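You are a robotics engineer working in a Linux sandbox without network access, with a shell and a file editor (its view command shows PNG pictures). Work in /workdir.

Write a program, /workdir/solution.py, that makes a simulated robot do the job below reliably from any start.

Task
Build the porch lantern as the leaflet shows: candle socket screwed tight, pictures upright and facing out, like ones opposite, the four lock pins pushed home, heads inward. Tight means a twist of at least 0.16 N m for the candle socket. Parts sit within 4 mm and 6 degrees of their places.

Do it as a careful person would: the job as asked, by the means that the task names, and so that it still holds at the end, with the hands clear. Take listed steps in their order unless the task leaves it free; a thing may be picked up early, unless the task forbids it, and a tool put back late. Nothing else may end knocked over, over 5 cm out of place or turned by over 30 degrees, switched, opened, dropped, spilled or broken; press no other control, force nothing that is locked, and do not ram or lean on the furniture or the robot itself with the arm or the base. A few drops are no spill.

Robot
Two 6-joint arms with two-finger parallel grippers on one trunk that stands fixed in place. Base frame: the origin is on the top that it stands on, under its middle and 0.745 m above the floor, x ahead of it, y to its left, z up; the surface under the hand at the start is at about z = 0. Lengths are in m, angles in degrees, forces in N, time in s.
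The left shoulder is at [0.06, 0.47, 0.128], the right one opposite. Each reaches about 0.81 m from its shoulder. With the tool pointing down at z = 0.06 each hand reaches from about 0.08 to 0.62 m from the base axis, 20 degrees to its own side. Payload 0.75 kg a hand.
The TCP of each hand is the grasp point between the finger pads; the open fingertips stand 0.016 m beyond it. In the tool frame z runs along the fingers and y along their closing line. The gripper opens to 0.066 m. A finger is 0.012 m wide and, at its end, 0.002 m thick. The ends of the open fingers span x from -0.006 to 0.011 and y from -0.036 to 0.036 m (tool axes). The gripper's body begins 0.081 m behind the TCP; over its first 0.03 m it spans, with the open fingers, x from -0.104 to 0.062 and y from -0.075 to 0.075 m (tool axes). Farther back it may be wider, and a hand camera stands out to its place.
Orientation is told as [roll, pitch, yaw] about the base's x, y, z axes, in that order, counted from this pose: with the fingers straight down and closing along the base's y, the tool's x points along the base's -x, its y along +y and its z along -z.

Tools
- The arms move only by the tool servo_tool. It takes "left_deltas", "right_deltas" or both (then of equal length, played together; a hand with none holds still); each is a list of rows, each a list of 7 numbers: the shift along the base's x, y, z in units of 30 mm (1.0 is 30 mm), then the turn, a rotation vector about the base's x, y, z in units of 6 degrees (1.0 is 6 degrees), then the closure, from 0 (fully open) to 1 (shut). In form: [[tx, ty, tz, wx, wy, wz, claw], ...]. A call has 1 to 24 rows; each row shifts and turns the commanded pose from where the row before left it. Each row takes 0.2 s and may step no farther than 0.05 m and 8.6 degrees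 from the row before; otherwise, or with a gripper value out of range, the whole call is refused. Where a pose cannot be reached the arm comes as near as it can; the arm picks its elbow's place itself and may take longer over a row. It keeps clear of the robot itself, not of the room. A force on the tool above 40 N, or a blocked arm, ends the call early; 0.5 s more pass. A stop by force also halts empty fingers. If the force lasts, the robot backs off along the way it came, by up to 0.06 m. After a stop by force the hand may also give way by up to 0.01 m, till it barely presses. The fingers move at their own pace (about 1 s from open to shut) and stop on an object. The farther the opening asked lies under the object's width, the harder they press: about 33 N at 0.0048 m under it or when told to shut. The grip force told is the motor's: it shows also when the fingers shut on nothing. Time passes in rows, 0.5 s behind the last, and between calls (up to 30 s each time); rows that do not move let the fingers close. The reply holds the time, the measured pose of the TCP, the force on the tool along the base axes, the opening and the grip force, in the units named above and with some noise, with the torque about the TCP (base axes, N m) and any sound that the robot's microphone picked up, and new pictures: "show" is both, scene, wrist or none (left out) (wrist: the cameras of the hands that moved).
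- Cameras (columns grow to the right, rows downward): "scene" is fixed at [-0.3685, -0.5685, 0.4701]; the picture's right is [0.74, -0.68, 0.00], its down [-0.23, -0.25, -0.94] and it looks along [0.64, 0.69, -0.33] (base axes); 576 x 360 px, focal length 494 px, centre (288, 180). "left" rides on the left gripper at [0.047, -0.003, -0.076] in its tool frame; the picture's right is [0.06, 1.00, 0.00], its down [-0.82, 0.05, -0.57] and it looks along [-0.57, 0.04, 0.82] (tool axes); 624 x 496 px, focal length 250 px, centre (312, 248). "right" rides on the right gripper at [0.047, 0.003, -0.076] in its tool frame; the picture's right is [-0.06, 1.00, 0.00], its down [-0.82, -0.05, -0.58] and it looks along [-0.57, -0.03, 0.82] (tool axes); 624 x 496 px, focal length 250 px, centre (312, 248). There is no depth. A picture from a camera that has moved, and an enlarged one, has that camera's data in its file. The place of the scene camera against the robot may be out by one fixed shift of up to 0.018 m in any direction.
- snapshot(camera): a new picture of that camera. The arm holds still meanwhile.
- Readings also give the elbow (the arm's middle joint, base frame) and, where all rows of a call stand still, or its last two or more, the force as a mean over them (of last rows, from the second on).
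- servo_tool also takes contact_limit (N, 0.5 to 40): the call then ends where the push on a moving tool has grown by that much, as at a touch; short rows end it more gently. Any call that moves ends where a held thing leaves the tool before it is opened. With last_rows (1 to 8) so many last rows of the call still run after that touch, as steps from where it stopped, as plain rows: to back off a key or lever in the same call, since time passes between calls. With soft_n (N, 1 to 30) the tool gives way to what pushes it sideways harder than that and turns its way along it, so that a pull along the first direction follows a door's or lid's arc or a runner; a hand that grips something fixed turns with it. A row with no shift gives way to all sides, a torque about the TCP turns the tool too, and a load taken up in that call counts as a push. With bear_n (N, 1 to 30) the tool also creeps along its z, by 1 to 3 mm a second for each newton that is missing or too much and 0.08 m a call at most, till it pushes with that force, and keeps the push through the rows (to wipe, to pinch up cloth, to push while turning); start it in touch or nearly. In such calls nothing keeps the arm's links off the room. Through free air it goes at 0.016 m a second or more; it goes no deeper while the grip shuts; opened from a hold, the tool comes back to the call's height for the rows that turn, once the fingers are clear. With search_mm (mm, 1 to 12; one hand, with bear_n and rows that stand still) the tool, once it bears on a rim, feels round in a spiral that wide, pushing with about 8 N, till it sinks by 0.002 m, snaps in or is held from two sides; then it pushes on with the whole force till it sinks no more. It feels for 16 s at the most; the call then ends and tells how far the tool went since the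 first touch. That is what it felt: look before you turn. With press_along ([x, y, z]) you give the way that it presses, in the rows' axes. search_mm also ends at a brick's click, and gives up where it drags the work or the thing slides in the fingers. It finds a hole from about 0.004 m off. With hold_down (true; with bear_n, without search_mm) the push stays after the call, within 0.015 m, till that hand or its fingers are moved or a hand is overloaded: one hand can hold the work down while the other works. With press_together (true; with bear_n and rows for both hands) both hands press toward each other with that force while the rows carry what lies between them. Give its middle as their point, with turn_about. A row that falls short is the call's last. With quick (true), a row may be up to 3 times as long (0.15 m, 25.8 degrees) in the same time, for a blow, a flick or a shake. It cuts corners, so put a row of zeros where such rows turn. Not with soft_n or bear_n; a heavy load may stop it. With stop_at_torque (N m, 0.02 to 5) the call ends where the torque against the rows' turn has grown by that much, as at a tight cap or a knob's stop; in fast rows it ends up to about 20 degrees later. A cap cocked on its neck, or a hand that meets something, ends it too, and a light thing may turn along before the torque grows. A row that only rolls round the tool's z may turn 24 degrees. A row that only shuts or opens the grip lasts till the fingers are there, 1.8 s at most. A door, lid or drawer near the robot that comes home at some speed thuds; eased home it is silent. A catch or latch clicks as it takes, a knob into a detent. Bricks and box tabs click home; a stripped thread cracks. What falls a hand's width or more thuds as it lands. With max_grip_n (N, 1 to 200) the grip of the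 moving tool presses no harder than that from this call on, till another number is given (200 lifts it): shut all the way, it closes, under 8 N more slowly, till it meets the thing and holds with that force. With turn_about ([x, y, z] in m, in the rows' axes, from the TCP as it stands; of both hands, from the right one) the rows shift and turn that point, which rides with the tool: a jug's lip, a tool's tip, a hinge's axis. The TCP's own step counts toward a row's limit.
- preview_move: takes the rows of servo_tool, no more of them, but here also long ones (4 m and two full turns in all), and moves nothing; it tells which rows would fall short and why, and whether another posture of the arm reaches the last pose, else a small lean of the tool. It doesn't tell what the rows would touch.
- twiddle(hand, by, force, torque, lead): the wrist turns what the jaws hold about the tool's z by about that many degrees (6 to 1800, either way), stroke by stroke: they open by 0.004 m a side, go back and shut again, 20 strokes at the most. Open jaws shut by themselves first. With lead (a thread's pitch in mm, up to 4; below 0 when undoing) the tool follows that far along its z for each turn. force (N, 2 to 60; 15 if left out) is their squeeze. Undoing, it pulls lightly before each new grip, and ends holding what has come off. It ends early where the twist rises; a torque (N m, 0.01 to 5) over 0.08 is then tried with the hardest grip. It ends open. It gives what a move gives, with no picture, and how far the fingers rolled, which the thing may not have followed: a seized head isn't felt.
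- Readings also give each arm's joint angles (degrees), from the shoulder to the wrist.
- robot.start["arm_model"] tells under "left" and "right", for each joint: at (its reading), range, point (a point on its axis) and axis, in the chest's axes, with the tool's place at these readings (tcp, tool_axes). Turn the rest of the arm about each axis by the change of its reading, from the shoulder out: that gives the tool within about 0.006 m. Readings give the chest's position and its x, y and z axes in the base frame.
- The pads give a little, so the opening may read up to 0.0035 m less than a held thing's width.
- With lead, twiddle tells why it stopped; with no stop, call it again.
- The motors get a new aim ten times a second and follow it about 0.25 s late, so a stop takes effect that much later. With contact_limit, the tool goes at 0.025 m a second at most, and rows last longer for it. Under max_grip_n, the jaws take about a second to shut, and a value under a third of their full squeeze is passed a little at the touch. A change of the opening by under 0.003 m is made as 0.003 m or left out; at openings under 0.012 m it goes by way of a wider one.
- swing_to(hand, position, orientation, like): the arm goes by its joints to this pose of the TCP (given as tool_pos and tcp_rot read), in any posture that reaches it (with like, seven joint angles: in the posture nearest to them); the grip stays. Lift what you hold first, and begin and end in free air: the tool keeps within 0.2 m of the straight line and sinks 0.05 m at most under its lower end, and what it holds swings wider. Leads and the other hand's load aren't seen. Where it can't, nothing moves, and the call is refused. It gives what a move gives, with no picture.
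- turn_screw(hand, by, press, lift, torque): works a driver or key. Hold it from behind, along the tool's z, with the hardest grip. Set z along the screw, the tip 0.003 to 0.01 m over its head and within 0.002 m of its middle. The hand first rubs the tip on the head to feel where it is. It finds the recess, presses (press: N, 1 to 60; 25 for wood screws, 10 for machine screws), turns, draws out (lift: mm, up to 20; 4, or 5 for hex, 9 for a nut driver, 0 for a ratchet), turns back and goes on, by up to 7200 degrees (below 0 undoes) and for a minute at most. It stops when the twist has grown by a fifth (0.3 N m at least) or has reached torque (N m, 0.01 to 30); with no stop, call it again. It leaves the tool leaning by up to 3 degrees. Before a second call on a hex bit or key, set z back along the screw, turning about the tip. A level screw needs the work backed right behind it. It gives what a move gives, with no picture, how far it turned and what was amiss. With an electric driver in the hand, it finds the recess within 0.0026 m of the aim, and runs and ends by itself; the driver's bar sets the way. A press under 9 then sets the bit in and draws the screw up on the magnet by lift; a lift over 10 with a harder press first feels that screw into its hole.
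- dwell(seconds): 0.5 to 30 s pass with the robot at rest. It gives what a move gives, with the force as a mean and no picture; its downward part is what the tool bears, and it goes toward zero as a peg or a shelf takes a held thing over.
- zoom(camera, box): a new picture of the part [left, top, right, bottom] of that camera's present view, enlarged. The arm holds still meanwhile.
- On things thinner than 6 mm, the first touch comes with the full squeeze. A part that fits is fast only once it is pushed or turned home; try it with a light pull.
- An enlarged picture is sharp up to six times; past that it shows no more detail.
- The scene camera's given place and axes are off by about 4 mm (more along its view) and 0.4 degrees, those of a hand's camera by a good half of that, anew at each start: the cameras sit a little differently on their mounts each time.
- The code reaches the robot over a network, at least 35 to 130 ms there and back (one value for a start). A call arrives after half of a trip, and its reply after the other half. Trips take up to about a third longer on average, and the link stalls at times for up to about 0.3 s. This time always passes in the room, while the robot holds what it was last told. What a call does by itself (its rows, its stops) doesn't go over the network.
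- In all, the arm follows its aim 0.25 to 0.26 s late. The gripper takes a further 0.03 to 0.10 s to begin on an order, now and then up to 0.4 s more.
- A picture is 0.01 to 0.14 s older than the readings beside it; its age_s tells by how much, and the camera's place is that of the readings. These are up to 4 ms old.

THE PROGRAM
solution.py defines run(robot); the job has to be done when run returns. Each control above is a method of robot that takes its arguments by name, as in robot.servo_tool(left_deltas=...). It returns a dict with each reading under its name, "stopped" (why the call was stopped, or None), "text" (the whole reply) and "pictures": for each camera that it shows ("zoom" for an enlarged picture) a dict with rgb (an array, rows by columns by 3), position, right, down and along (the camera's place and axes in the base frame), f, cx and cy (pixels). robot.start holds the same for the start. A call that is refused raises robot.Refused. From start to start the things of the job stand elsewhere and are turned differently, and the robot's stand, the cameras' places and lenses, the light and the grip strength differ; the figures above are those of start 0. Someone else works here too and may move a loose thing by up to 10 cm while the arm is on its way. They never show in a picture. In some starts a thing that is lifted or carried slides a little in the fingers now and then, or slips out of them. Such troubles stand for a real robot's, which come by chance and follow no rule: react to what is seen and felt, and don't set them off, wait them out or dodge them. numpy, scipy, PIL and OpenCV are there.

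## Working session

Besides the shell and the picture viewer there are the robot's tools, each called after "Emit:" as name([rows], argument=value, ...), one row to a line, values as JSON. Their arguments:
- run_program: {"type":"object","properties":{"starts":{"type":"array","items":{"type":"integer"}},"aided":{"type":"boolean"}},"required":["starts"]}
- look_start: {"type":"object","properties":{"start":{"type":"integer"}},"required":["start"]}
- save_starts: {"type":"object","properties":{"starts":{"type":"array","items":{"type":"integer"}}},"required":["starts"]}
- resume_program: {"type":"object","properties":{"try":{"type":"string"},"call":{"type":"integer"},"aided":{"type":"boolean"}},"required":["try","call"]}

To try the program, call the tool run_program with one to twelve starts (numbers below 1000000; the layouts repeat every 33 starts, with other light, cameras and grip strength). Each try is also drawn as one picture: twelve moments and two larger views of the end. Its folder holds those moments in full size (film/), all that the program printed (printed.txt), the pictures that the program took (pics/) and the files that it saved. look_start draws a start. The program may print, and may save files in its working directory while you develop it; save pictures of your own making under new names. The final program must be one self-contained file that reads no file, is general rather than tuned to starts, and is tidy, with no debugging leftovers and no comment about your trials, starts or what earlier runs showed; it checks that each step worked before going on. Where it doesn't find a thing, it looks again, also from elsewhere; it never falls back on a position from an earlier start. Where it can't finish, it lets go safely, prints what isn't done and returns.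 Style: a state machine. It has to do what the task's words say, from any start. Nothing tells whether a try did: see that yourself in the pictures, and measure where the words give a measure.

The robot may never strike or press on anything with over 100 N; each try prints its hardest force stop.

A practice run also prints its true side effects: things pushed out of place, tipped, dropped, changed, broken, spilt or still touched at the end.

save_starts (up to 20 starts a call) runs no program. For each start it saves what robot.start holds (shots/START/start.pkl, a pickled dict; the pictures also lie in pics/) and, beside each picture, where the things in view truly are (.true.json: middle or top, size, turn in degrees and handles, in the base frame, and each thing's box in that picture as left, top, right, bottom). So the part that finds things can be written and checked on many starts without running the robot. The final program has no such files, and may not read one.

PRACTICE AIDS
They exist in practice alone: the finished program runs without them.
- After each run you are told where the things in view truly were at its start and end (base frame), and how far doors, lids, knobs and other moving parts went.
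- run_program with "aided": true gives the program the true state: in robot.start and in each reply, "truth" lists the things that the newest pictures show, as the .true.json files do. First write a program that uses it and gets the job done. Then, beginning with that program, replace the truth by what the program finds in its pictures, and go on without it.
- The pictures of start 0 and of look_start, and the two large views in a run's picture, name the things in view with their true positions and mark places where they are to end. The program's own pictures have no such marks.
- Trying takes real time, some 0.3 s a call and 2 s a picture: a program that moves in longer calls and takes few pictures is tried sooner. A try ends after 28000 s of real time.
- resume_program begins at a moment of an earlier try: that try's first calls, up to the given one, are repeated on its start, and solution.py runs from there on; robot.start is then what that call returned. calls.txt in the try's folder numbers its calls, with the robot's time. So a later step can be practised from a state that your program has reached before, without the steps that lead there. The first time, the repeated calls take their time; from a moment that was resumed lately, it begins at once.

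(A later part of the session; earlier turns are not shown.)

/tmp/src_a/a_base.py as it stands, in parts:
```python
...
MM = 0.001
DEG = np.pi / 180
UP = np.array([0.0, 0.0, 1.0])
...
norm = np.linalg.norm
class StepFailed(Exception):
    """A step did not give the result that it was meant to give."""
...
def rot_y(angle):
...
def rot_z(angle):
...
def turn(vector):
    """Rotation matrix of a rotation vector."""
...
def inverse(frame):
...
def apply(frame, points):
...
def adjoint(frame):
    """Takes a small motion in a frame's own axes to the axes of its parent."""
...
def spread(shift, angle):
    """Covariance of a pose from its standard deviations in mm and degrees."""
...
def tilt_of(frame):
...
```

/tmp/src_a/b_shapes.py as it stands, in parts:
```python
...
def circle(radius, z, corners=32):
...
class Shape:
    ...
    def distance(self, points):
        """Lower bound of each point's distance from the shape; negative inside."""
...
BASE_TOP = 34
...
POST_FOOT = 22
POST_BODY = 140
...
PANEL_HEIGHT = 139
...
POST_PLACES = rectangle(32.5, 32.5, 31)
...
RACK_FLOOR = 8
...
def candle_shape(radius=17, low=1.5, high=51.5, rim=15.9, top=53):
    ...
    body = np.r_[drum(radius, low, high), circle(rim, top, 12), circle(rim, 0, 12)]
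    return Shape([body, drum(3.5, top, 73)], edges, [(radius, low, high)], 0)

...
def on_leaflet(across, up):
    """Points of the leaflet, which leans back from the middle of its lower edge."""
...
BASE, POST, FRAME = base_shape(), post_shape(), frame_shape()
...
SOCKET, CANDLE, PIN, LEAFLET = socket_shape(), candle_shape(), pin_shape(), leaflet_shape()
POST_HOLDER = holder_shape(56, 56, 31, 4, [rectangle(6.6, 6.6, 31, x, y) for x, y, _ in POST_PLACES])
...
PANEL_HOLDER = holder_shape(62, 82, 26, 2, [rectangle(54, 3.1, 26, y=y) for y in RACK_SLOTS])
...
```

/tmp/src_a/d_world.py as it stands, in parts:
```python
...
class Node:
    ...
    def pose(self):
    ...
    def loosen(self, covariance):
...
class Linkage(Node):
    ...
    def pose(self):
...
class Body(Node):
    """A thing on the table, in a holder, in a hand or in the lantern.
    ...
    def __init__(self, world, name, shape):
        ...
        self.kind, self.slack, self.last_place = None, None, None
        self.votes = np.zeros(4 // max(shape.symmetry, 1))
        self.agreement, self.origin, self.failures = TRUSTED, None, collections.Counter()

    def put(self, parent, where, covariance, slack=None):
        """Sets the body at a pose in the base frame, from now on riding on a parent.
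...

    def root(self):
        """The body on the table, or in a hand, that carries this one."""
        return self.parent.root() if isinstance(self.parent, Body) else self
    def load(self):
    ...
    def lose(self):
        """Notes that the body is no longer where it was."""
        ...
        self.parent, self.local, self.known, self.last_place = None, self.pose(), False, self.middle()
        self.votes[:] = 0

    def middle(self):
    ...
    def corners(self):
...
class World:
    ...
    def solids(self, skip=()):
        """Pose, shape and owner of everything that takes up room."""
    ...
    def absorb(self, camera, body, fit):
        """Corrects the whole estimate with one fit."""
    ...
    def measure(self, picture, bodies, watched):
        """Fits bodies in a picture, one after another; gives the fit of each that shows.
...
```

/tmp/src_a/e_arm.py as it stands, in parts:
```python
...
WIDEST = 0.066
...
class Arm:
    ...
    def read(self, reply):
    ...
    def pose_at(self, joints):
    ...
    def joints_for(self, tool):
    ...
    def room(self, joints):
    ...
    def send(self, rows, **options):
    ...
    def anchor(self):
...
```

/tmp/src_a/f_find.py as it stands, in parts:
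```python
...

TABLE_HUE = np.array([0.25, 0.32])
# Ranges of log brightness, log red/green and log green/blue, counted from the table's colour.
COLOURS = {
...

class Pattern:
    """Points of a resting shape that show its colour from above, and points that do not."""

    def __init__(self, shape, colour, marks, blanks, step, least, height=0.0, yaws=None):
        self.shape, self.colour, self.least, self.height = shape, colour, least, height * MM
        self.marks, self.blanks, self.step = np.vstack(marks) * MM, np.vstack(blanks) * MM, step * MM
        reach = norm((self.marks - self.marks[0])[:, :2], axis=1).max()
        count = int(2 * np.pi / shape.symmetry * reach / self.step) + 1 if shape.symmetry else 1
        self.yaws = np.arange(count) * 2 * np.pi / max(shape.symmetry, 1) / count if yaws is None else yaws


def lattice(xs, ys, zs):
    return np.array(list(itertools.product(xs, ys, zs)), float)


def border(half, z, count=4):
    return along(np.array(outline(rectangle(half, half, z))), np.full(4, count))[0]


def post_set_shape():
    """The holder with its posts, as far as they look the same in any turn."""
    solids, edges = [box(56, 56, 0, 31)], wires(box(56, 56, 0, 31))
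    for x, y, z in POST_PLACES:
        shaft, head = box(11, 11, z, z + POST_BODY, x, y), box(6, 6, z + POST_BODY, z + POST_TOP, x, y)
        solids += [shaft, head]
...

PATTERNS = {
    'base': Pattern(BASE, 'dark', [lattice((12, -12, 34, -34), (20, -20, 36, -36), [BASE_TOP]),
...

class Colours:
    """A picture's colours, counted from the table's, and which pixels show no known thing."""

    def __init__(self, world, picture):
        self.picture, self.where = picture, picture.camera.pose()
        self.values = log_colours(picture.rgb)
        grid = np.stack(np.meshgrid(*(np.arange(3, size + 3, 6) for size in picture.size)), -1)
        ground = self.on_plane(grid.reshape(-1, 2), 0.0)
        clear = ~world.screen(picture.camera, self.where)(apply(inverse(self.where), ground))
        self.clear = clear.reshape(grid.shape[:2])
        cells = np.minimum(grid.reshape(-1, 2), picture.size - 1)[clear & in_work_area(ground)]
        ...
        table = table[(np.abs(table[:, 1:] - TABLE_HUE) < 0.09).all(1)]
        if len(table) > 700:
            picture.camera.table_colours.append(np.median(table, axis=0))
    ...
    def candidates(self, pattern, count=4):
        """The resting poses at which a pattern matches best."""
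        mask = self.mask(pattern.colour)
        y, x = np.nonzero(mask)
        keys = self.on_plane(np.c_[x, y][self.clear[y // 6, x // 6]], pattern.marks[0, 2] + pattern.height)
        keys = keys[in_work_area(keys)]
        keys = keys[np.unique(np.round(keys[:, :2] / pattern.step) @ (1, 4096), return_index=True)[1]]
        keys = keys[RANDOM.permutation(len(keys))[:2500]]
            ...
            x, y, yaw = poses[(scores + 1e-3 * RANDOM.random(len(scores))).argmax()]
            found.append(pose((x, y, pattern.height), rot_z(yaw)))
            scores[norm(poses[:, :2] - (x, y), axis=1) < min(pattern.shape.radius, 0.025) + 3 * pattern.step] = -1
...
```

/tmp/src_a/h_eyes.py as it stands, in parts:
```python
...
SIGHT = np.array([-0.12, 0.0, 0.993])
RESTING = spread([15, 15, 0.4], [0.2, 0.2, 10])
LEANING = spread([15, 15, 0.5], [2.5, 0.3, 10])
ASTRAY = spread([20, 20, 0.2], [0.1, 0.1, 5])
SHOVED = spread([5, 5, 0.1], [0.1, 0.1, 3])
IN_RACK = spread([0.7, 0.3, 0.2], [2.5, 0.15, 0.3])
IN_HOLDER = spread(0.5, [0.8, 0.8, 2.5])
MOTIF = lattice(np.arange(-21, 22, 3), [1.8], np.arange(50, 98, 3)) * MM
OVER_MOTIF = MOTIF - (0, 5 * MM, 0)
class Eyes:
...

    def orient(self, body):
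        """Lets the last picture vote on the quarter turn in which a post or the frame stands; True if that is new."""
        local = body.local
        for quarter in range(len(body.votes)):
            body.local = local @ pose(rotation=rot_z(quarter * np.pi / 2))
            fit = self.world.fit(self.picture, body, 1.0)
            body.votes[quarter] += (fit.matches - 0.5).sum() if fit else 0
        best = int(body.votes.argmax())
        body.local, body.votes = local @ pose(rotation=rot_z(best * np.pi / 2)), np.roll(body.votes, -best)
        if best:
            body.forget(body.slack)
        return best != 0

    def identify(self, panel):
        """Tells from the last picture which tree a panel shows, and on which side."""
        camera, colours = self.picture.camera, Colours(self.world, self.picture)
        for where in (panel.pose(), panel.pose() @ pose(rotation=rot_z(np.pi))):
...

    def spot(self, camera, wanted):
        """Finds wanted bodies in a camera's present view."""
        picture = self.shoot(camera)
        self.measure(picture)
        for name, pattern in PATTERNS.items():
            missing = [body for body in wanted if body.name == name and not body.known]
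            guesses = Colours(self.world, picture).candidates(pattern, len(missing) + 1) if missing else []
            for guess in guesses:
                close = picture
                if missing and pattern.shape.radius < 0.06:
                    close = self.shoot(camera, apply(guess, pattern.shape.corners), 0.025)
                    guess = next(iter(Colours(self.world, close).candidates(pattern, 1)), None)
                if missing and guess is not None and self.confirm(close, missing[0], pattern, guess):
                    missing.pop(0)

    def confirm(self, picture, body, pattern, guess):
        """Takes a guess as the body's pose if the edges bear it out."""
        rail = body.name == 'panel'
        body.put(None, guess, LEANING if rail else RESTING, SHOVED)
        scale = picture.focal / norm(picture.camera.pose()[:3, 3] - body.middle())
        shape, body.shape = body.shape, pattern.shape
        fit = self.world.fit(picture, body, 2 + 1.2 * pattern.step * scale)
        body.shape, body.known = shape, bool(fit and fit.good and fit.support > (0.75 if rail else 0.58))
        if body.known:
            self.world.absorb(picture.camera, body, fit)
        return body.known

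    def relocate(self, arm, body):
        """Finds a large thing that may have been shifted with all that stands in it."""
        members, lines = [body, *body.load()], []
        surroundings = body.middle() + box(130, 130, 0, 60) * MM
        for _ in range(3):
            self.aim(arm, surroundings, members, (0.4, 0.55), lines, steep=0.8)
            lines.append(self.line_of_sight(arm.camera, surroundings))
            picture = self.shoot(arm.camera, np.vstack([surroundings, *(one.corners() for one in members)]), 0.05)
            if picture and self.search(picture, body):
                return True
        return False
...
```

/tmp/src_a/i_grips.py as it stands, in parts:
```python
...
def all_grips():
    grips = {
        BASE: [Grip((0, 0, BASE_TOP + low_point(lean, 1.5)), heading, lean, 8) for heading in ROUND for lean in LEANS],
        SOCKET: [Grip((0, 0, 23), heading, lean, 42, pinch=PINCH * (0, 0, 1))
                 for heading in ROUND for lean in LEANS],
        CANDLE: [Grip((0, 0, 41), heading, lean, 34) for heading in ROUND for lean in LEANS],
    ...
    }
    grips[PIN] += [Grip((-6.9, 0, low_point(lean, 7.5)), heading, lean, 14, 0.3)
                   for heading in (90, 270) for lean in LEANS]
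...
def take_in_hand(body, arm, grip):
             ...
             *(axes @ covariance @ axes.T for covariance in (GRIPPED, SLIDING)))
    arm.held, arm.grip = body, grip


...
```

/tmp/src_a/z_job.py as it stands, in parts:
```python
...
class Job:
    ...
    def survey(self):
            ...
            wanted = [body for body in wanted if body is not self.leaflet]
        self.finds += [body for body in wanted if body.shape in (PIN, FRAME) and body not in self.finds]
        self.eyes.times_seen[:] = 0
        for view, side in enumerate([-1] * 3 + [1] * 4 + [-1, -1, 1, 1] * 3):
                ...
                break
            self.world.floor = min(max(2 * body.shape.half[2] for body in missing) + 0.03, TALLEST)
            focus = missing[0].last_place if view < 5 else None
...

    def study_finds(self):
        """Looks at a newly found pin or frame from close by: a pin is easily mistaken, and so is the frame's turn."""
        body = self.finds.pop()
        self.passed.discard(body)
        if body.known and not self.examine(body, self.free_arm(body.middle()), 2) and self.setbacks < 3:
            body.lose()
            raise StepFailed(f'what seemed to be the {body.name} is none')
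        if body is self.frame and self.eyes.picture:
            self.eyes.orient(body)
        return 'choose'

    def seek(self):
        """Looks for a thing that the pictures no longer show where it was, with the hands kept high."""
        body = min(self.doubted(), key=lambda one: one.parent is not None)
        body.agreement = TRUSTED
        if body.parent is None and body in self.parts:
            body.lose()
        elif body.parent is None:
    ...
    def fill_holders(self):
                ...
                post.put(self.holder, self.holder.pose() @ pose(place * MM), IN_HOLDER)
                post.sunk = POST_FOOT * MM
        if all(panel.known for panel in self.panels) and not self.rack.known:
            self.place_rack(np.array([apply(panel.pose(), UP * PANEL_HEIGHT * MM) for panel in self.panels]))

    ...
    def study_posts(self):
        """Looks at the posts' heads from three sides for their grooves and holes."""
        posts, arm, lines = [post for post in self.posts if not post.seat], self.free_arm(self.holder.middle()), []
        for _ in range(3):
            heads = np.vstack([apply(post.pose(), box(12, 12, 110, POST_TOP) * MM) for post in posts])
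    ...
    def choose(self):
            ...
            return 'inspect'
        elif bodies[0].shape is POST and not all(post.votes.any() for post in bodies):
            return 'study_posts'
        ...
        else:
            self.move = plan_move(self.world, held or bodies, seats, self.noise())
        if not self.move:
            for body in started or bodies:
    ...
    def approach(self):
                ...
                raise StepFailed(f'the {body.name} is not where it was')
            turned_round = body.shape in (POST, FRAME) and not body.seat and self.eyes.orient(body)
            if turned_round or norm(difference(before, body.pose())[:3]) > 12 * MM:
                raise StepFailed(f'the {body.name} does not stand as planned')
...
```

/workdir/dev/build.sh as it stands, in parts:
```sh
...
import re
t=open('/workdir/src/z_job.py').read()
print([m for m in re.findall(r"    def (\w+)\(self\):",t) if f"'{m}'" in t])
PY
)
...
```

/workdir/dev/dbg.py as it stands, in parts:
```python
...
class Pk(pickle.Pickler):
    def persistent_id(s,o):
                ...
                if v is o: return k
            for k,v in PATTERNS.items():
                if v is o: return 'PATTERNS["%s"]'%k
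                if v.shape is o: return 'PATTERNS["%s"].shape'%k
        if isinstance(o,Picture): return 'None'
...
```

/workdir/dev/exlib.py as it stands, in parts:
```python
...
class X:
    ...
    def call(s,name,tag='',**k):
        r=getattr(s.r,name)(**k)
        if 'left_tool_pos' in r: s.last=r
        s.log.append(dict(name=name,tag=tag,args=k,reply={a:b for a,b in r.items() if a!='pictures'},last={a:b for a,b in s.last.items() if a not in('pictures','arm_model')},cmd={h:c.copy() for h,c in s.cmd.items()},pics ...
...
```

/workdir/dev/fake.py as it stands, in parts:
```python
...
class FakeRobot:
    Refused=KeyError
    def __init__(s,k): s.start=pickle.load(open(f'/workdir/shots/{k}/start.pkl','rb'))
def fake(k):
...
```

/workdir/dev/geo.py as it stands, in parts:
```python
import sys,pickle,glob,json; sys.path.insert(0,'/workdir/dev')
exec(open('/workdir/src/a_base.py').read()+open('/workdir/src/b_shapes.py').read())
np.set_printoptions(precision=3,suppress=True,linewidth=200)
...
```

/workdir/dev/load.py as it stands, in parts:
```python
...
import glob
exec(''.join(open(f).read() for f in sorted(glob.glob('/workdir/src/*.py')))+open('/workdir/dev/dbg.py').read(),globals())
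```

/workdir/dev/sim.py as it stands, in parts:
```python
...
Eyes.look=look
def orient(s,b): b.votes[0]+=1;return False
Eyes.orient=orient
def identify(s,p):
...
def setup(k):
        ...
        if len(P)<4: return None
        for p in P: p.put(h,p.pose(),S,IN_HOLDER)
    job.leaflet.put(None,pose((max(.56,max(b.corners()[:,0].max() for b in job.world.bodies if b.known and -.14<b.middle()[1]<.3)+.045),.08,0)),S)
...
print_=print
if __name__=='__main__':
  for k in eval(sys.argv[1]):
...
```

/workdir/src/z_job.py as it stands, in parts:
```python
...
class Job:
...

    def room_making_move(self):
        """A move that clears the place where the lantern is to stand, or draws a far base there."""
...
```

View /workdir/dev/a.png

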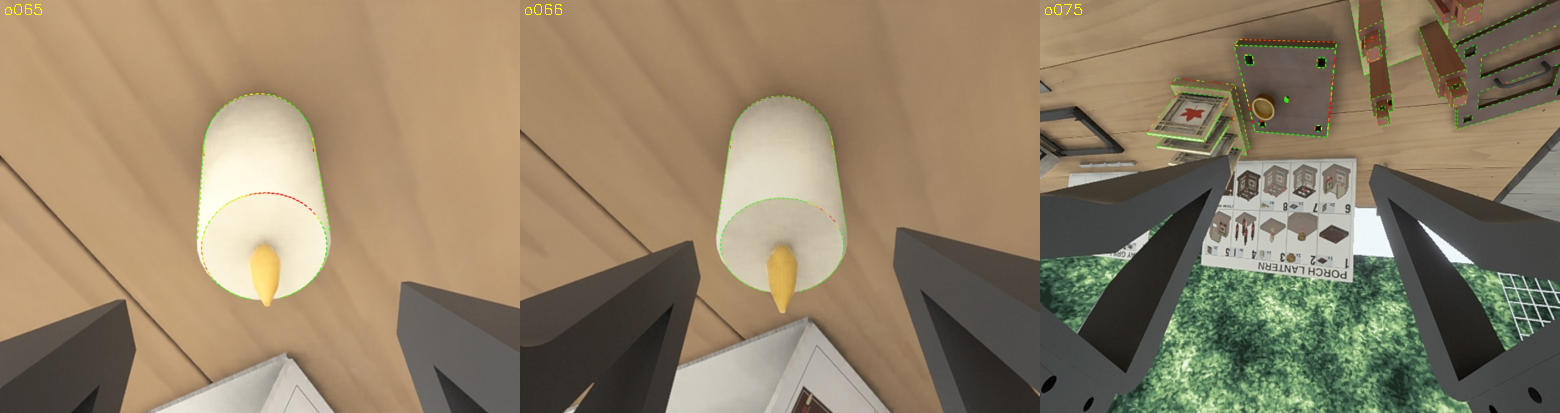

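```bash
cd /workdir; cat > /tmp/e4.py <<'EOF'
import sys;sys.path.insert(0,'/workdir/dev')
from ed import *
sub('b_shapes.py','edges, [(radius, low, high)], 0)','edges, [(radius, low, high), (3.5, 56, 64)], 0)')
# ---- patterns
between('f_find.py','class Pattern:','def lattice(','''class Pattern:
    """Points of a resting shape that show its colour from above, and points that do not.

    `rests` are the shape's poses among these points; they look alike but for small features.
    """

    def __init__(self, name, shape, colour, marks, blanks, step, least, prior=RESTING, rests=(np.eye(4),),
                 yaws=None):
        self.name, self.shape, self.colour, self.least = name, shape, colour, least
        self.marks, self.blanks, self.step = np.vstack(marks) * MM, np.vstack(blanks) * MM, step * MM
        self.prior, self.rests = prior, rests
        symmetry = 1 if prior is TUMBLED else shape.symmetry
        reach = norm((self.marks - self.marks[0])[:, :2], axis=1).max()
        count = int(2 * np.pi / symmetry * reach / self.step) + 1 if symmetry else 1
        self.yaws = np.arange(count) * 2 * np.pi / max(symmetry, 1) / count if yaws is None else yaws


def lying(middle, radius, turns=(np.eye(4),)):
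    """Poses of an upright shape on its side, either end first, with its middle over the origin."""
    return [pose(UP * radius * MM, rot_y(sense * np.pi / 2)) @ pose(-UP * middle * MM, rot_z((sense < 0) * np.pi)) @ one
            for sense in (1, -1) for one in turns]


''')
sub('f_find.py','''TABLE_HUE = np.array([0.25, 0.32])
''','''RESTING = spread([15, 15, 0.4], [0.2, 0.2, 10])
LEANING = spread([15, 15, 0.5], [2.5, 0.3, 10])
TUMBLED = spread([15, 15, 6], [6, 6, 10])
QUARTERS = [pose(rotation=rot_z(quarter * np.pi / 2)) for quarter in range(4)]
TABLE_HUE = np.array([0.25, 0.32])
''')
sub('h_eyes.py','''RESTING = spread([15, 15, 0.4], [0.2, 0.2, 10])
LEANING = spread([15, 15, 0.5], [2.5, 0.3, 10])
''','')
between('f_find.py','PATTERNS = {','class Colours:','''RAIL_TOP = RACK_FLOOR + PANEL_HEIGHT
PATTERNS = [
    Pattern('base', BASE, 'dark', [lattice((12, -12, 34, -34), (20, -20, 36, -36), [BASE_TOP]), border(70, BASE_TOP)],
            [border(92, BASE_TOP)], 7, 0.72),
    Pattern('leaflet', LEAFLET, 'paper', [on_leaflet((0, -100, 100, -200, 200), (10, 50, 130, 200, 290))],
            [lattice([-14], np.arange(-200, 201, 50), [0]), on_leaflet((-228, 228), (0, 15, 30))],
            10, 0.5, yaws=np.arange(-24, 25, 3) * DEG),
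    Pattern('post holder', post_set_shape(), 'red',
            [place + lattice([0], [0], (165, 135, 100, 60, 15)) for place in POST_PLACES],
            [lattice((-60, 0, 60), (-32, 32), (100, 165)), lattice((-32, 32), (-60, 0, 60), (100, 165)),
             POST_PLACES + (0, 0, 190)], 5, 0.5),
    Pattern('panel', rail_shape(), 'wood', [lattice((0, -12, 12, -24, 24, -36, 36, -49, 49), [0], [RAIL_TOP])],
            [lattice((-30, 0, 30), (-9, 9), [RAIL_TOP]), lattice((-59, -58, 58, 59), (-1, 1), [RAIL_TOP])],
            2, 0.65, LEANING, [pose(UP * RACK_FLOOR * MM)]),
    Pattern('frame', FRAME, 'dark', [lattice((35, -35), [0], [12]), border(68, 12), border(53, 12, 3)],
            [border(88, 12), lattice((-25, 0, 25), (-29, 29), [12])], 6, 0.6, rests=QUARTERS[:2]),
    Pattern('socket', SOCKET, 'brass', [[(0, 0, 28)], circle(16, 29, 12)], [circle(30, 26, 12)], 3, 0.55),
    Pattern('candle', CANDLE, 'wax', [circle(9, 50, 6), circle(14, 50, 10)], [circle(25, 50, 12)], 3, 0.5),
    Pattern('pin', PIN, 'wood', [[(-7, 0, 16)], lattice((-10, -4), (-3, 3), [16]), lattice((8, 12, 16, 20, 23), [0], [6])],
            [lattice((12, 20), (-8, 8), [6]), [(33, 0, 6), (-21, 0, 16), (-7, 12, 16), (-7, -12, 16)]], 1.6, 0.55),
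    Pattern('socket', SOCKET, 'brass', [lattice((0, -5, 5), (0, -14, 14), [21]), lattice([-16], (-6, 6), [21])],
            [lattice((-18, 0), (-28, 28), [21]), lattice((-32, 22), (-12, 12), [21])], 3, 0.5, TUMBLED, lying(21.5, 21)),
    Pattern('candle', CANDLE, 'wax', [lattice((0, -10, 10, -21, 21), (0, -11, 11), [17])],
            [lattice((-18, 0, 18), (-25, 25), [17]), lattice((-42, 42), (-12, 12), [17])], 3, 0.5, TUMBLED, lying(26.5, 17)),
    Pattern('post', POST, 'red', [lattice((0, -20, 20, -42, 42, -64, 64), (-6, 6), [11]), lattice((-80, 80), [0], [11])],
            [lattice((-50, 0, 50), (-25, 25), [11]), lattice((-82, 82), (-13, 13), [11])], 4, 0.5, TUMBLED,
            lying(POST_BODY / 2, 11, QUARTERS)),
]


''')
sub('f_find.py','''    """A picture's colours, counted from the table's, and which pixels show no known thing."""

    def __init__(self, world, picture):
        self.picture, self.where = picture, picture.camera.pose()
''','''    """A picture's colours, counted from the table's, and which pixels show no known thing.

    Things are sought on the table, or else on the flat top of a support.
    """

    def __init__(self, world, picture, support=None):
        self.picture, self.where, self.support = picture, picture.camera.pose(), support
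        self.level = apply(support.pose(), support.shape.solids[0] * MM)[:, 2].max() if support else 0.0
''')
sub('f_find.py','''        ground = self.on_plane(grid.reshape(-1, 2), 0.0)
''','''        ground = self.on_plane(grid.reshape(-1, 2), self.level + 2 * MM)
''')
sub('f_find.py','''        if len(table) > 700:''','''        if len(table) > 700 and not support:''')
sub('f_find.py','''pattern.marks[0, 2] + pattern.height)
        keys = keys[in_work_area(keys)]
''','''pattern.marks[0, 2] + self.level)
        keys = keys[in_work_area(keys)]
        if self.support:
            keys = keys[self.support.shape.distance(apply(inverse(self.support.pose()), keys) * (1, 1, 0)) < 8 * MM]
''')
sub('f_find.py','found.append(pose((x, y, pattern.height), rot_z(yaw)))','found.append(pose((x, y, self.level), rot_z(yaw)))')
sub('f_find.py','''        """The resting poses at which a pattern matches best."""''','''        """The poses at which a pattern matches best."""''')
# ---- eyes
between('h_eyes.py','    def orient(self, body):','    def identify(','''    def orient(self, body):
        """Lets the last picture vote among the look-alike poses of a body; True if another one now leads."""
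        for index, twin in enumerate(body.twins):
            body.restate(twin)
            fit = self.world.fit(self.picture, body, 1.0)
            body.restate(inverse(twin))
            body.votes[index] += (fit.matches - 0.5).sum() if fit else 0
        best = body.twins[body.votes.argmax()]
        if np.allclose(best, np.eye(4)):
            return False
        body.restate(best)
        body.loosen(body.slack)
        body.twins = [inverse(best) @ twin for twin in body.twins]
        return True

''')
between('h_eyes.py','    def spot(self, camera, wanted):','    def relocate(','''    def spot(self, camera, wanted):
        """Finds wanted bodies in a camera's present view; a lost one may lie on its side, or on something."""
        picture = self.shoot(camera)
        self.measure(picture)
        supports = [body for body in self.world.bodies if body.known and body.shape in SUPPORTS]
        for support, pattern in itertools.product([None, *supports], PATTERNS):
            missing = [body for body in wanted if body.name == pattern.name and not body.known
                       and (body.last_place is not None or not support and pattern.prior is not TUMBLED)]
            guesses = Colours(self.world, picture, support).candidates(pattern, len(missing) + 1) if missing else []
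            for guess in guesses:
                close = picture
                if missing and (pattern.shape.radius < 0.06 or pattern.prior is TUMBLED):
                    close = self.shoot(camera, apply(guess @ pattern.rests[0], pattern.shape.corners), 0.025)
                    guess = close and next(iter(Colours(self.world, close, support).candidates(pattern, 1)), None)
                if missing and guess is not None and self.confirm(close, missing[0], pattern, guess):
                    missing.pop(0)

    def confirm(self, picture, body, pattern, guess):
        """Takes a guess as the body's pose, in the way of resting that its edges bear out best, if they do."""
        def lay(rest):
            body.put(None, guess, pattern.prior, SHOVED)
            body.restate(rest)
        scale = picture.focal / norm((picture.camera.pose() - guess @ pose(pattern.marks[0]))[:3, 3])
        shape, body.shape, fits = body.shape, pattern.shape, []
        for rest in pattern.rests:
            lay(rest)
            fits.append(self.world.fit(picture, body, 2 + 1.2 * pattern.step * scale))
        supports = [fit.support if fit and fit.good else 0 for fit in fits]
        best = int(np.argmax(supports))
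        lay(pattern.rests[best])
        body.shape, body.known = shape, supports[best] > (0.75 if pattern.prior is LEANING else 0.58)
        if body.known:
            body.doubt_among([inverse(pattern.rests[best]) @ rest for rest in pattern.rests])
            self.world.absorb(picture.camera, body, fits[best])
        return body.known

''')
sub('h_eyes.py','''MOTIF = lattice(''','''SUPPORTS = (BASE, POST_HOLDER, PANEL_HOLDER, FRAME)
MOTIF = lattice(''')
# ---- body
sub('d_world.py','''        self.votes = np.zeros(4 // max(shape.symmetry, 1))
''','''        self.doubt_among([])
''')
sub('d_world.py','''        self.votes[:] = 0
''','')
sub('d_world.py','''    def root(self):
''','''    def doubt_among(self, twins):
        """Begins a vote among poses, seen from the present one, in which the body looks nearly alike."""
        self.twins, self.votes = twins if len(twins) > 1 else [], np.zeros(len(twins))

    def restate(self, change):
        """Moves the body to a pose seen from its present one; its doubts stay as they are in the room."""
        axes, covariance = adjoint(inverse(change)), self.world.covariance
        self.local, self.slack = self.local @ change, axes @ self.slack @ axes.T
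        covariance[self.block] = axes @ covariance[self.block]
        covariance[:, self.block] = covariance[:, self.block] @ axes.T

    def root(self):
''')
# ---- job
sub('z_job.py','''                post.sunk = POST_FOOT * MM
''','''                post.sunk = POST_FOOT * MM
                post.doubt_among(QUARTERS)
''')
between('z_job.py','    def study_finds(self):','    def seek(self):','''    def study_finds(self):
        """Looks at a new find from close by, since a small thing and the turn of a square one are easily mistaken."""
        body, lines = self.finds.pop(), []
        arm = self.free_arm(body.middle())
        self.passed.discard(body)
        for _ in range(4 if body.known else 0):
            self.eyes.aim(arm, body.corners(), [body], unlike=lines, steep=0.65)
            lines.append(self.eyes.line_of_sight(arm.camera, body.corners()))
            if body in self.eyes.look(arm.camera, [body], margin=0.03):
                if not (body.twins and self.eyes.orient(body)) and (len(lines) > 1 or tilt_of(body.pose()) < 3 * DEG):
                    break
            elif len(lines) > 1 and self.setbacks < 3:
                body.lose()
                raise StepFailed(f'what seemed to be the {body.name} is none')
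        return 'choose'

''')
sub('z_job.py','''        self.finds += [body for body in wanted if body.shape in (PIN, FRAME) and body not in self.finds]
''','''        self.finds += [body for body in wanted if body not in self.finds
                       and (body.shape in (PIN, FRAME) or body.last_place is not None)]
''')
sub('z_job.py','''            turned_round = body.shape in (POST, FRAME) and not body.seat and self.eyes.orient(body)
            if turned_round or norm(''','''            if body.twins and self.eyes.orient(body) or norm(''')
sub('z_job.py','''max(2 * body.shape.half[2] for body in missing) + 0.03, TALLEST)''','''max(2 * body.shape.half[2] for body in missing) + 0.06, TALLEST)''')
sub('z_job.py','''        posts, arm, lines = [post for post in self.posts if not post.seat], self.free_arm(self.holder.middle()), []
''','''        posts, arm, lines = self.holder.load(), self.free_arm(self.holder.middle()), []
''')
sub('z_job.py','''        elif bodies[0].shape is POST and not all(post.votes.any() for post in bodies):''','''        elif bodies[0].shape is POST and not all(post.votes.any() for post in self.holder.load()):''')
sub('z_job.py','''            self.move = plan_move(self.world, held or bodies, seats, self.noise())
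''','''            strays = [body for body in bodies if body.last_place is not None and not self.setbacks > 3]
            self.move = plan_move(self.world, held or strays or bodies, seats, self.noise())
''')
sub('i_grips.py','''    arm.held, arm.grip = body, grip
''','''    arm.held, arm.grip, body.twins = body, grip, []
''')
sub('i_grips.py','''                 for heading in ROUND for lean in LEANS],
        CANDLE: [Grip((0, 0, 41), heading, lean, 34) for heading in ROUND for lean in LEANS],
''','''                 for heading in ROUND for lean in LEANS + (64, 72)],
        CANDLE: [Grip((0, 0, 41), heading, lean, 34) for heading in ROUND for lean in LEANS + (68, 80, 92)],
''')
sub('i_grips.py','''    grips[PIN] += [Grip((-6.9, 0, low_point(lean, 7.5)), heading, lean, 14, 0.3)''','''    grips[POST] += [Grip(rot_z(heading * DEG) @ (-2, 0, height), heading, lean, 22, 0.3) for heading in SQUARE
                    for lean in (76, 90, 106) for height in (120, 80)]
    grips[PIN] += [Grip((-6.9, 0, low_point(lean, 7.5)), heading, lean, 14, 0.3)''')
sub('dev/dbg.py','''            for k,v in PATTERNS.items():
                if v is o: return 'PATTERNS["%s"]'%k
                if v.shape is o: return 'PATTERNS["%s"].shape'%k''','''            for k,v in enumerate(PATTERNS):
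                if v is o: return 'PATTERNS[%d]'%k
                if v.shape is o: return 'PATTERNS[%d].shape'%k''')
sub('dev/sim.py','def orient(s,b): b.votes[0]+=1;return False','def orient(s,b): b.votes[0]+=1;return False\nif not hasattr(Body,"doubt_among"): Body.doubt_among=lambda s,t:0')
sub('dev/sim.py','for p in P: p.put(h,p.pose(),S,IN_HOLDER)','for p in P: p.put(h,p.pose(),S,IN_HOLDER);p.doubt_among(QUARTERS if h is job.holder and "QUARTERS" in globals() else [])')
EOF
python /tmp/e4.py; python dev/lint.py | tail -4; cat > /tmp/tf.py <<'EOF'
exec(open('/workdir/dev/load.py').read())
print({k:len(GRIPS[v]) for k,v in dict(s=SOCKET,c=CANDLE,p=POST,pin=PIN).items()},[len(p.yaws) for p in PATTERNS])
for r in lying(70,11,QUARTERS)[::4]: print(apply(r,[[0,0,0],[0,0,.14],[.011,0,0]])*1e3)
_w=cv2.imwrite;cv2.imwrite=lambda f,im:_w('/tmp/o/'+f,im)
e=Eyes.__new__(Eyes)
for n in range(73,84):
    w,p=reload_pic(f'runs/036_start253/w{n:03d}.pkl');e.world=w;p.id=n;b=w.bodies[2]
    if p.focal>300: continue
    t=time.time();print(n,[[(g[:3,3]*1e3).round() for g in Colours(w,p,s).candidates(P,2)] for s in (None,w.bodies[0]) for P in (PATTERNS[5],PATTERNS[8])],'%.1f'%(time.time()-t))
EOF
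python /tmp/tf.py;  cat /tmp/sa.txt /tmp/sb.txt
```

```text
unused global tuple
unknown attrs {'start', 'Counter', 'Refused', 'equations', 'simplices'}
never read {'__len__'}
long lines 9 lines 2818
{'s': 180, 'c': 192, 'p': 160, 'pin': 134} [25, 17, 29, 77, 61, 1, 1, 118, 36, 50, 127]
[[-70.   0.  11.]
 [ 70.   0.  11.]
 [-70.   0.  -0.]]
[[ 70.   0.  11.]
 [-70.   0.  11.]
 [ 70.   0.  -0.]]
73 [[], [], [array([344.,  27.,  34.])], [array([353.,  36.,  34.])]] 0.2
74 [[], [], [], []] 0.2
75 [[], [], [array([348.,  29.,  34.])], [array([353.,  36.,  34.])]] 0.2
76 [[], [], [], []] 0.2
77 [[], [], [array([344.,  28.,  34.])], [array([344.,  24.,  34.])]] 0.3
78 [[], [], [], []] 0.2
79 [[], [], [], []] 0.2
80 [[], [], [], [array([342.,  29.,  34.])]] 0.2
81 [[], [], [array([345.,  29.,  34.])], [array([342.,  32.,  34.])]] 0.2
82 [[], [], [array([347.,  29.,  34.])], [array([355.,  24.,  34.]), array([343.,  56.,  34.])]] 0.2
83 [[], [], [], []] 0.2
8 OK ?pin3 socket:l0 <<regrip: the socket does not come tight>> socket:l0 candle:l16 post0:l16 post2:l0 post1:l0 post3:l0 panel0:r30> panel0:l-40 panel2:r-16> panel2:l45 panel1:r45> panel1:l-24 panel3:r30> panel3:l56 frame:l0 pin0:l-16s12 pin0:l24P pin1:l8s12 pin1:l8P pin2:l0s12 pin2:l0P pin3:l8s12 pin3:l0P | 1573 calls 180s 120MB
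26 OK socket:r0T socket:l0 candle:l0 post2:l24 post0:l0 post1:l0 post3:l0 panel0:l40s40 panel2:r75> panel2:l24 panel1:l48s40 panel3:r72s56 frame:l0 pin1:l-24s12 pin1:l32P pin3:l16s12 pin3:l8P pin0:l16s12 pin0:l0P pin2:l32s17 pin2:l0P | 1073 calls 159s 121MB
```

```bash
cd /workdir; cat > /tmp/e5.py <<'EOF'
import sys;sys.path.insert(0,'/workdir/dev')
from ed import *
sub('z_job.py','''            strays = [body for body in bodies if body.last_place is not None and not self.setbacks > 3]
            self.move = plan_move(self.world, held or strays or bodies, seats, self.noise())
''','''            strays = [] if held else [body for body in bodies if body.last_place is not None]
            self.move = strays and plan_move(self.world, strays, seats, self.noise()) \\
                or plan_move(self.world, held or bodies, seats, self.noise())
''')
EOF
python /tmp/e5.py; cat > /tmp/t8.py <<'EOF'
import sys;sys.argv=['x','[]'];exec(open('/workdir/dev/sim.py').read().replace("__name__=='__main__'","False"))
np.set_printoptions(precision=1,suppress=True)
job=setup(8);_s=Job.screw
def screw(s):
    a=s.move.arm;print('screw',a.joints/DEG,tilt_of(a.pose() @ inverse(s.move.grip.pose))/DEG,Room(a,[s.base]).free_roll(1,s.move.grip.wide)/DEG,Room(a,[s.base]).clearance(a.joints,s.move.grip.wide)*1e3,a.room(a.joints)/DEG,a.pose()[:3,3]*1e3);Z['k']=Z.get('k',0)+1
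    if Z['k']>5: raise SystemExit
    return _s(s)
Job.screw=screw
simulate(job)
EOF
OMP_NUM_THREADS=1 python /tmp/t8.py
```

```text
screw [-54.   28.9  82.3   7.   70.4 129.2] 0.09067913848114936 30.000000000000043 25.0 38.81703738780988 [334.   83.   67.8]
screw [ -54.    29.    82.4    7.    70.3 -104.7] 0.10034708377535848 264.0 15.412053389127388 38.989294079960594 [334.1  83.   67. ]
The lantern is built.
```

```bash
cd /workdir; SRC=/tmp/src_a OMP_NUM_THREADS=1 python /tmp/t8.py | cut -c1-150 | head
```

```text
screw [-54.   28.9  82.3   7.   70.4 129.2] 0.09067913847713008 0.0 1.7436769441665787 38.81703738780988 [334.   83.   67.8]
screw [-54.   29.   82.4   7.   70.3 129.1] 0.10036026712312676 0.0 1.7620193403938147 38.87220034175355 [334.1  83.   67. ]
screw [-54.   29.   82.2   7.   70.5 129.1] 0.11133147477959103 0.0 1.7712212323810907 38.90253847689696 [334.1  83.   68. ]
screw [-54.   29.   82.3   7.   70.3 129. ] 0.12286511507622719 0.0 1.796250436395628 38.97573743224136 [334.1  83.   67. ]
screw [-54.   29.   82.2   7.   70.5 129. ] 0.13433363377332044 0.0 1.8057258007734287 39.00543357412693 [334.1  83.   68. ]
screw [-54.   29.   82.3   7.   70.3 128.9] 0.14176730238710467 0.0 1.8324140344603148 38.98676160324717 [334.1  83.   67. ]
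```

```bash
cd /workdir; cat > /tmp/e6.py <<'EOF'
import sys;sys.path.insert(0,'/workdir/dev')
from ed import *
between('g_plan.py','    def free_roll(','    def route(','''    def free_roll(self, sense, opening):
        """How far the last joint can turn one way; out of a narrow place it may turn as long as the gap grows."""
        joints, step = self.arm.joints.copy(), np.r_[np.zeros(5), sense * 6 * DEG]
        while abs(joints[5] + step[5]) < 160 * DEG or joints[5] * sense < 0:
            if self.clearance(joints + step, opening) < min(6 * MM, self.clearance(joints, opening)):
                break
            joints += step
        return joints[5] - self.arm.joints[5]

''')
EOF
python /tmp/e6.py; cat > dev/extra_drop.py <<'EOF'
TESTS={0:'socket',1:'socket',4:'socket',5:'candle',6:'candle',9:'candle',13:'post',19:'post',20:'post',25:'post',15:'pin',30:'pin'}
DR=np.random.default_rng(int(time.time()*1e3)%100000)
def which(robot):
    return min(TESTS,key=lambda k:norm(np.subtract(pickle.load(open(f'/workdir/shots/{k}/start.pkl','rb'))['left_tool_pos'],robot.start['left_tool_pos'])))
@wrap(Job,'choose')
def _(old,s):
    if 'kind' not in D: D['kind']=TESTS[which(D['robot'])];D['drops']=0;log('TEST',D['kind'])
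    k=D['kind']
    if 'survey' in s.passed and not D.get('faked') and not s.finds:
        D['faked']=1;s.passed|={s.base,s.socket,s.candle,*s.pins}
        for b in {'candle':[s.socket],'post':[s.socket,s.candle],'pin':[s.socket,s.candle]}.get(k,[]): b.seat,b.fast=Seat(None,b.pose()),True
        D['part']=None
    if D.get('done'): raise KeyboardInterrupt
    return old(s)
@wrap(Job,'room_making_move')
def _(old,s):
    if D['kind']!='pin': return None
    p=D['part'] or s.pins[0];sp=[x for x in free_spots(Room(s.left,[p,*s.world.arms]),.05) if .12<norm(x-p.middle())<.3]
    m=Planner(s.world,[p],[Seat(None,pose(sp[i],rot_z(DR.uniform(0,7)))) for i in DR.permutation(len(sp))[:4]],s.noise()).best()[1]
    if not m: raise StepFailed('test: no grip')
    return m
@wrap(Job,'carry')
def _(old,s):
    b,a,seat=s.move.body,s.move.arm,s.move.seat;D['part']=b
    if D['drops']>=3 or not seat.parent and b.shape is not PIN: return old(s)
    D['drops']+=1;s.setbacks=0;s.park(s.other(a));a.anchor()
    for _ in range(60):
        g=seat.waiting();lo=.35
        if D['drops']>1 or b.shape is PIN:
            ang=DR.uniform(0,7);g=pose(g[:3,3]+(*DR.normal(0,.07,2),DR.uniform(.03,.12)),turn(np.array([np.cos(ang),np.sin(ang),0])*DR.uniform(10,60)*DEG*(D['drops']>1))@g[:3,:3]);lo=.6
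        j=a.joints_for(g@inverse(b.local))
        if a.room(j)>0 and (D['drops']==1 and b.shape is not PIN or Room(a).clearance(j,load=(b.shape,b.local))>.015): break
    ch=[a.joints]+Room(a).route(j);path=[st for x,y in zip(ch,ch[1:]) for st in joint_line(x,y)[::-2][::-1]]
    rows=a.rows([p-a.sag for p in path+path[-1:]],.025);i=int(len(rows)*DR.uniform(lo,.9));rows+=[[0.]*6+[1.] for _ in range(8)]
    for r in rows[i:i+4]: r[6]=float(1-min(a.grip.width+.012,WIDEST)/WIDEST)
    w=a.pose_at(path[int(i/(len(rows)-8)*len(path))])@b.local;say('DROP',nm(b),(w[:3,3]*1e3).round(),'tilt %.0f'%(tilt_of(w)/DEG))
    a.send(rows);raise StepFailed('test: it did not fall')
@wrap(Job,'study_finds')
def _(old,s):
    b=s.finds[-1];r=old(s)
    if D.get('drops'): say('FOUND',nm(b),(b.middle()*1e3).round(),'z',b.pose()[:3,2].round(2),'votes',b.votes.round())
    return r
@wrap(Job,'release')
def _(old,s):
    r=old(s)
    if D['drops']>=3 and (s.move.body.seat or D['kind']=='pin'): D['done']=1
    return r
STOP=lambda s,name: name=='screw' or D['n']>620 or s.setbacks>3
EOF
cp dev/extra_drop.py dev/extra.py; dev/build.sh | cut -c1-300; cat /tmp/sa.txt /tmp/sb.txt | grep -v "^8 \|^26 " | cut -c1-600
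```

```text
['calibrate', 'survey', 'study_finds', 'seek', 'study_posts', 'study_panels', 'choose', 'approach', 'grasp', 'drag', 'carry', 'align', 'insert', 'press', 'pinch', 'screw', 'regrip', 'release', 'verify', 'inspect', 'recover', 'give_up', 'finish']
10 OK socket:r0T socket:l0 HIT-2@insert HIT-2@screw HIT-5@regrip HIT-2@grasp HIT-2@screw HIT-5@regrip HIT-2@grasp HIT-2@screw HIT-5@regrip HIT-2@grasp HIT-2@screw HIT-5@regrip HIT-2@grasp HIT-2@screw HIT-5@regrip HIT-2@grasp HIT-2@screw HIT-5@regrip HIT-2@grasp HIT-2@screw HIT-5@regrip HIT-2@grasp HIT-2@screw HIT-5@regrip HIT-2@grasp HIT-2@screw HIT-5@regrip HIT-2@grasp HIT-2@screw HIT-5@regrip HIT-2@grasp HIT-2@screw HIT-5@regrip HIT-2@grasp HIT-2@screw HIT-5@regrip HIT-2@grasp HIT-2@screw HIT-5@regrip HIT-2@grasp HIT-2@screw HIT-5@regrip HIT-2@grasp HIT-2@screw HIT-5@regrip HIT-2@grasp HIT-2
27 OK ?pin3 socket:l0 candle:l0 post0:l0 post2:l0 post1:l0 post3:l0 panel0:l40s32 panel2:r75> panel2:l8 panel1:l40s40 panel3:r90> panel3:l32 frame:l0 pin3:l8s17 pin3:l0P pin0:l24s17 pin0:l0P pin2:l-32s17 pin2:l0P pin1:l-40s17 pin1:l0P | 1046 calls 160s 121MB
```

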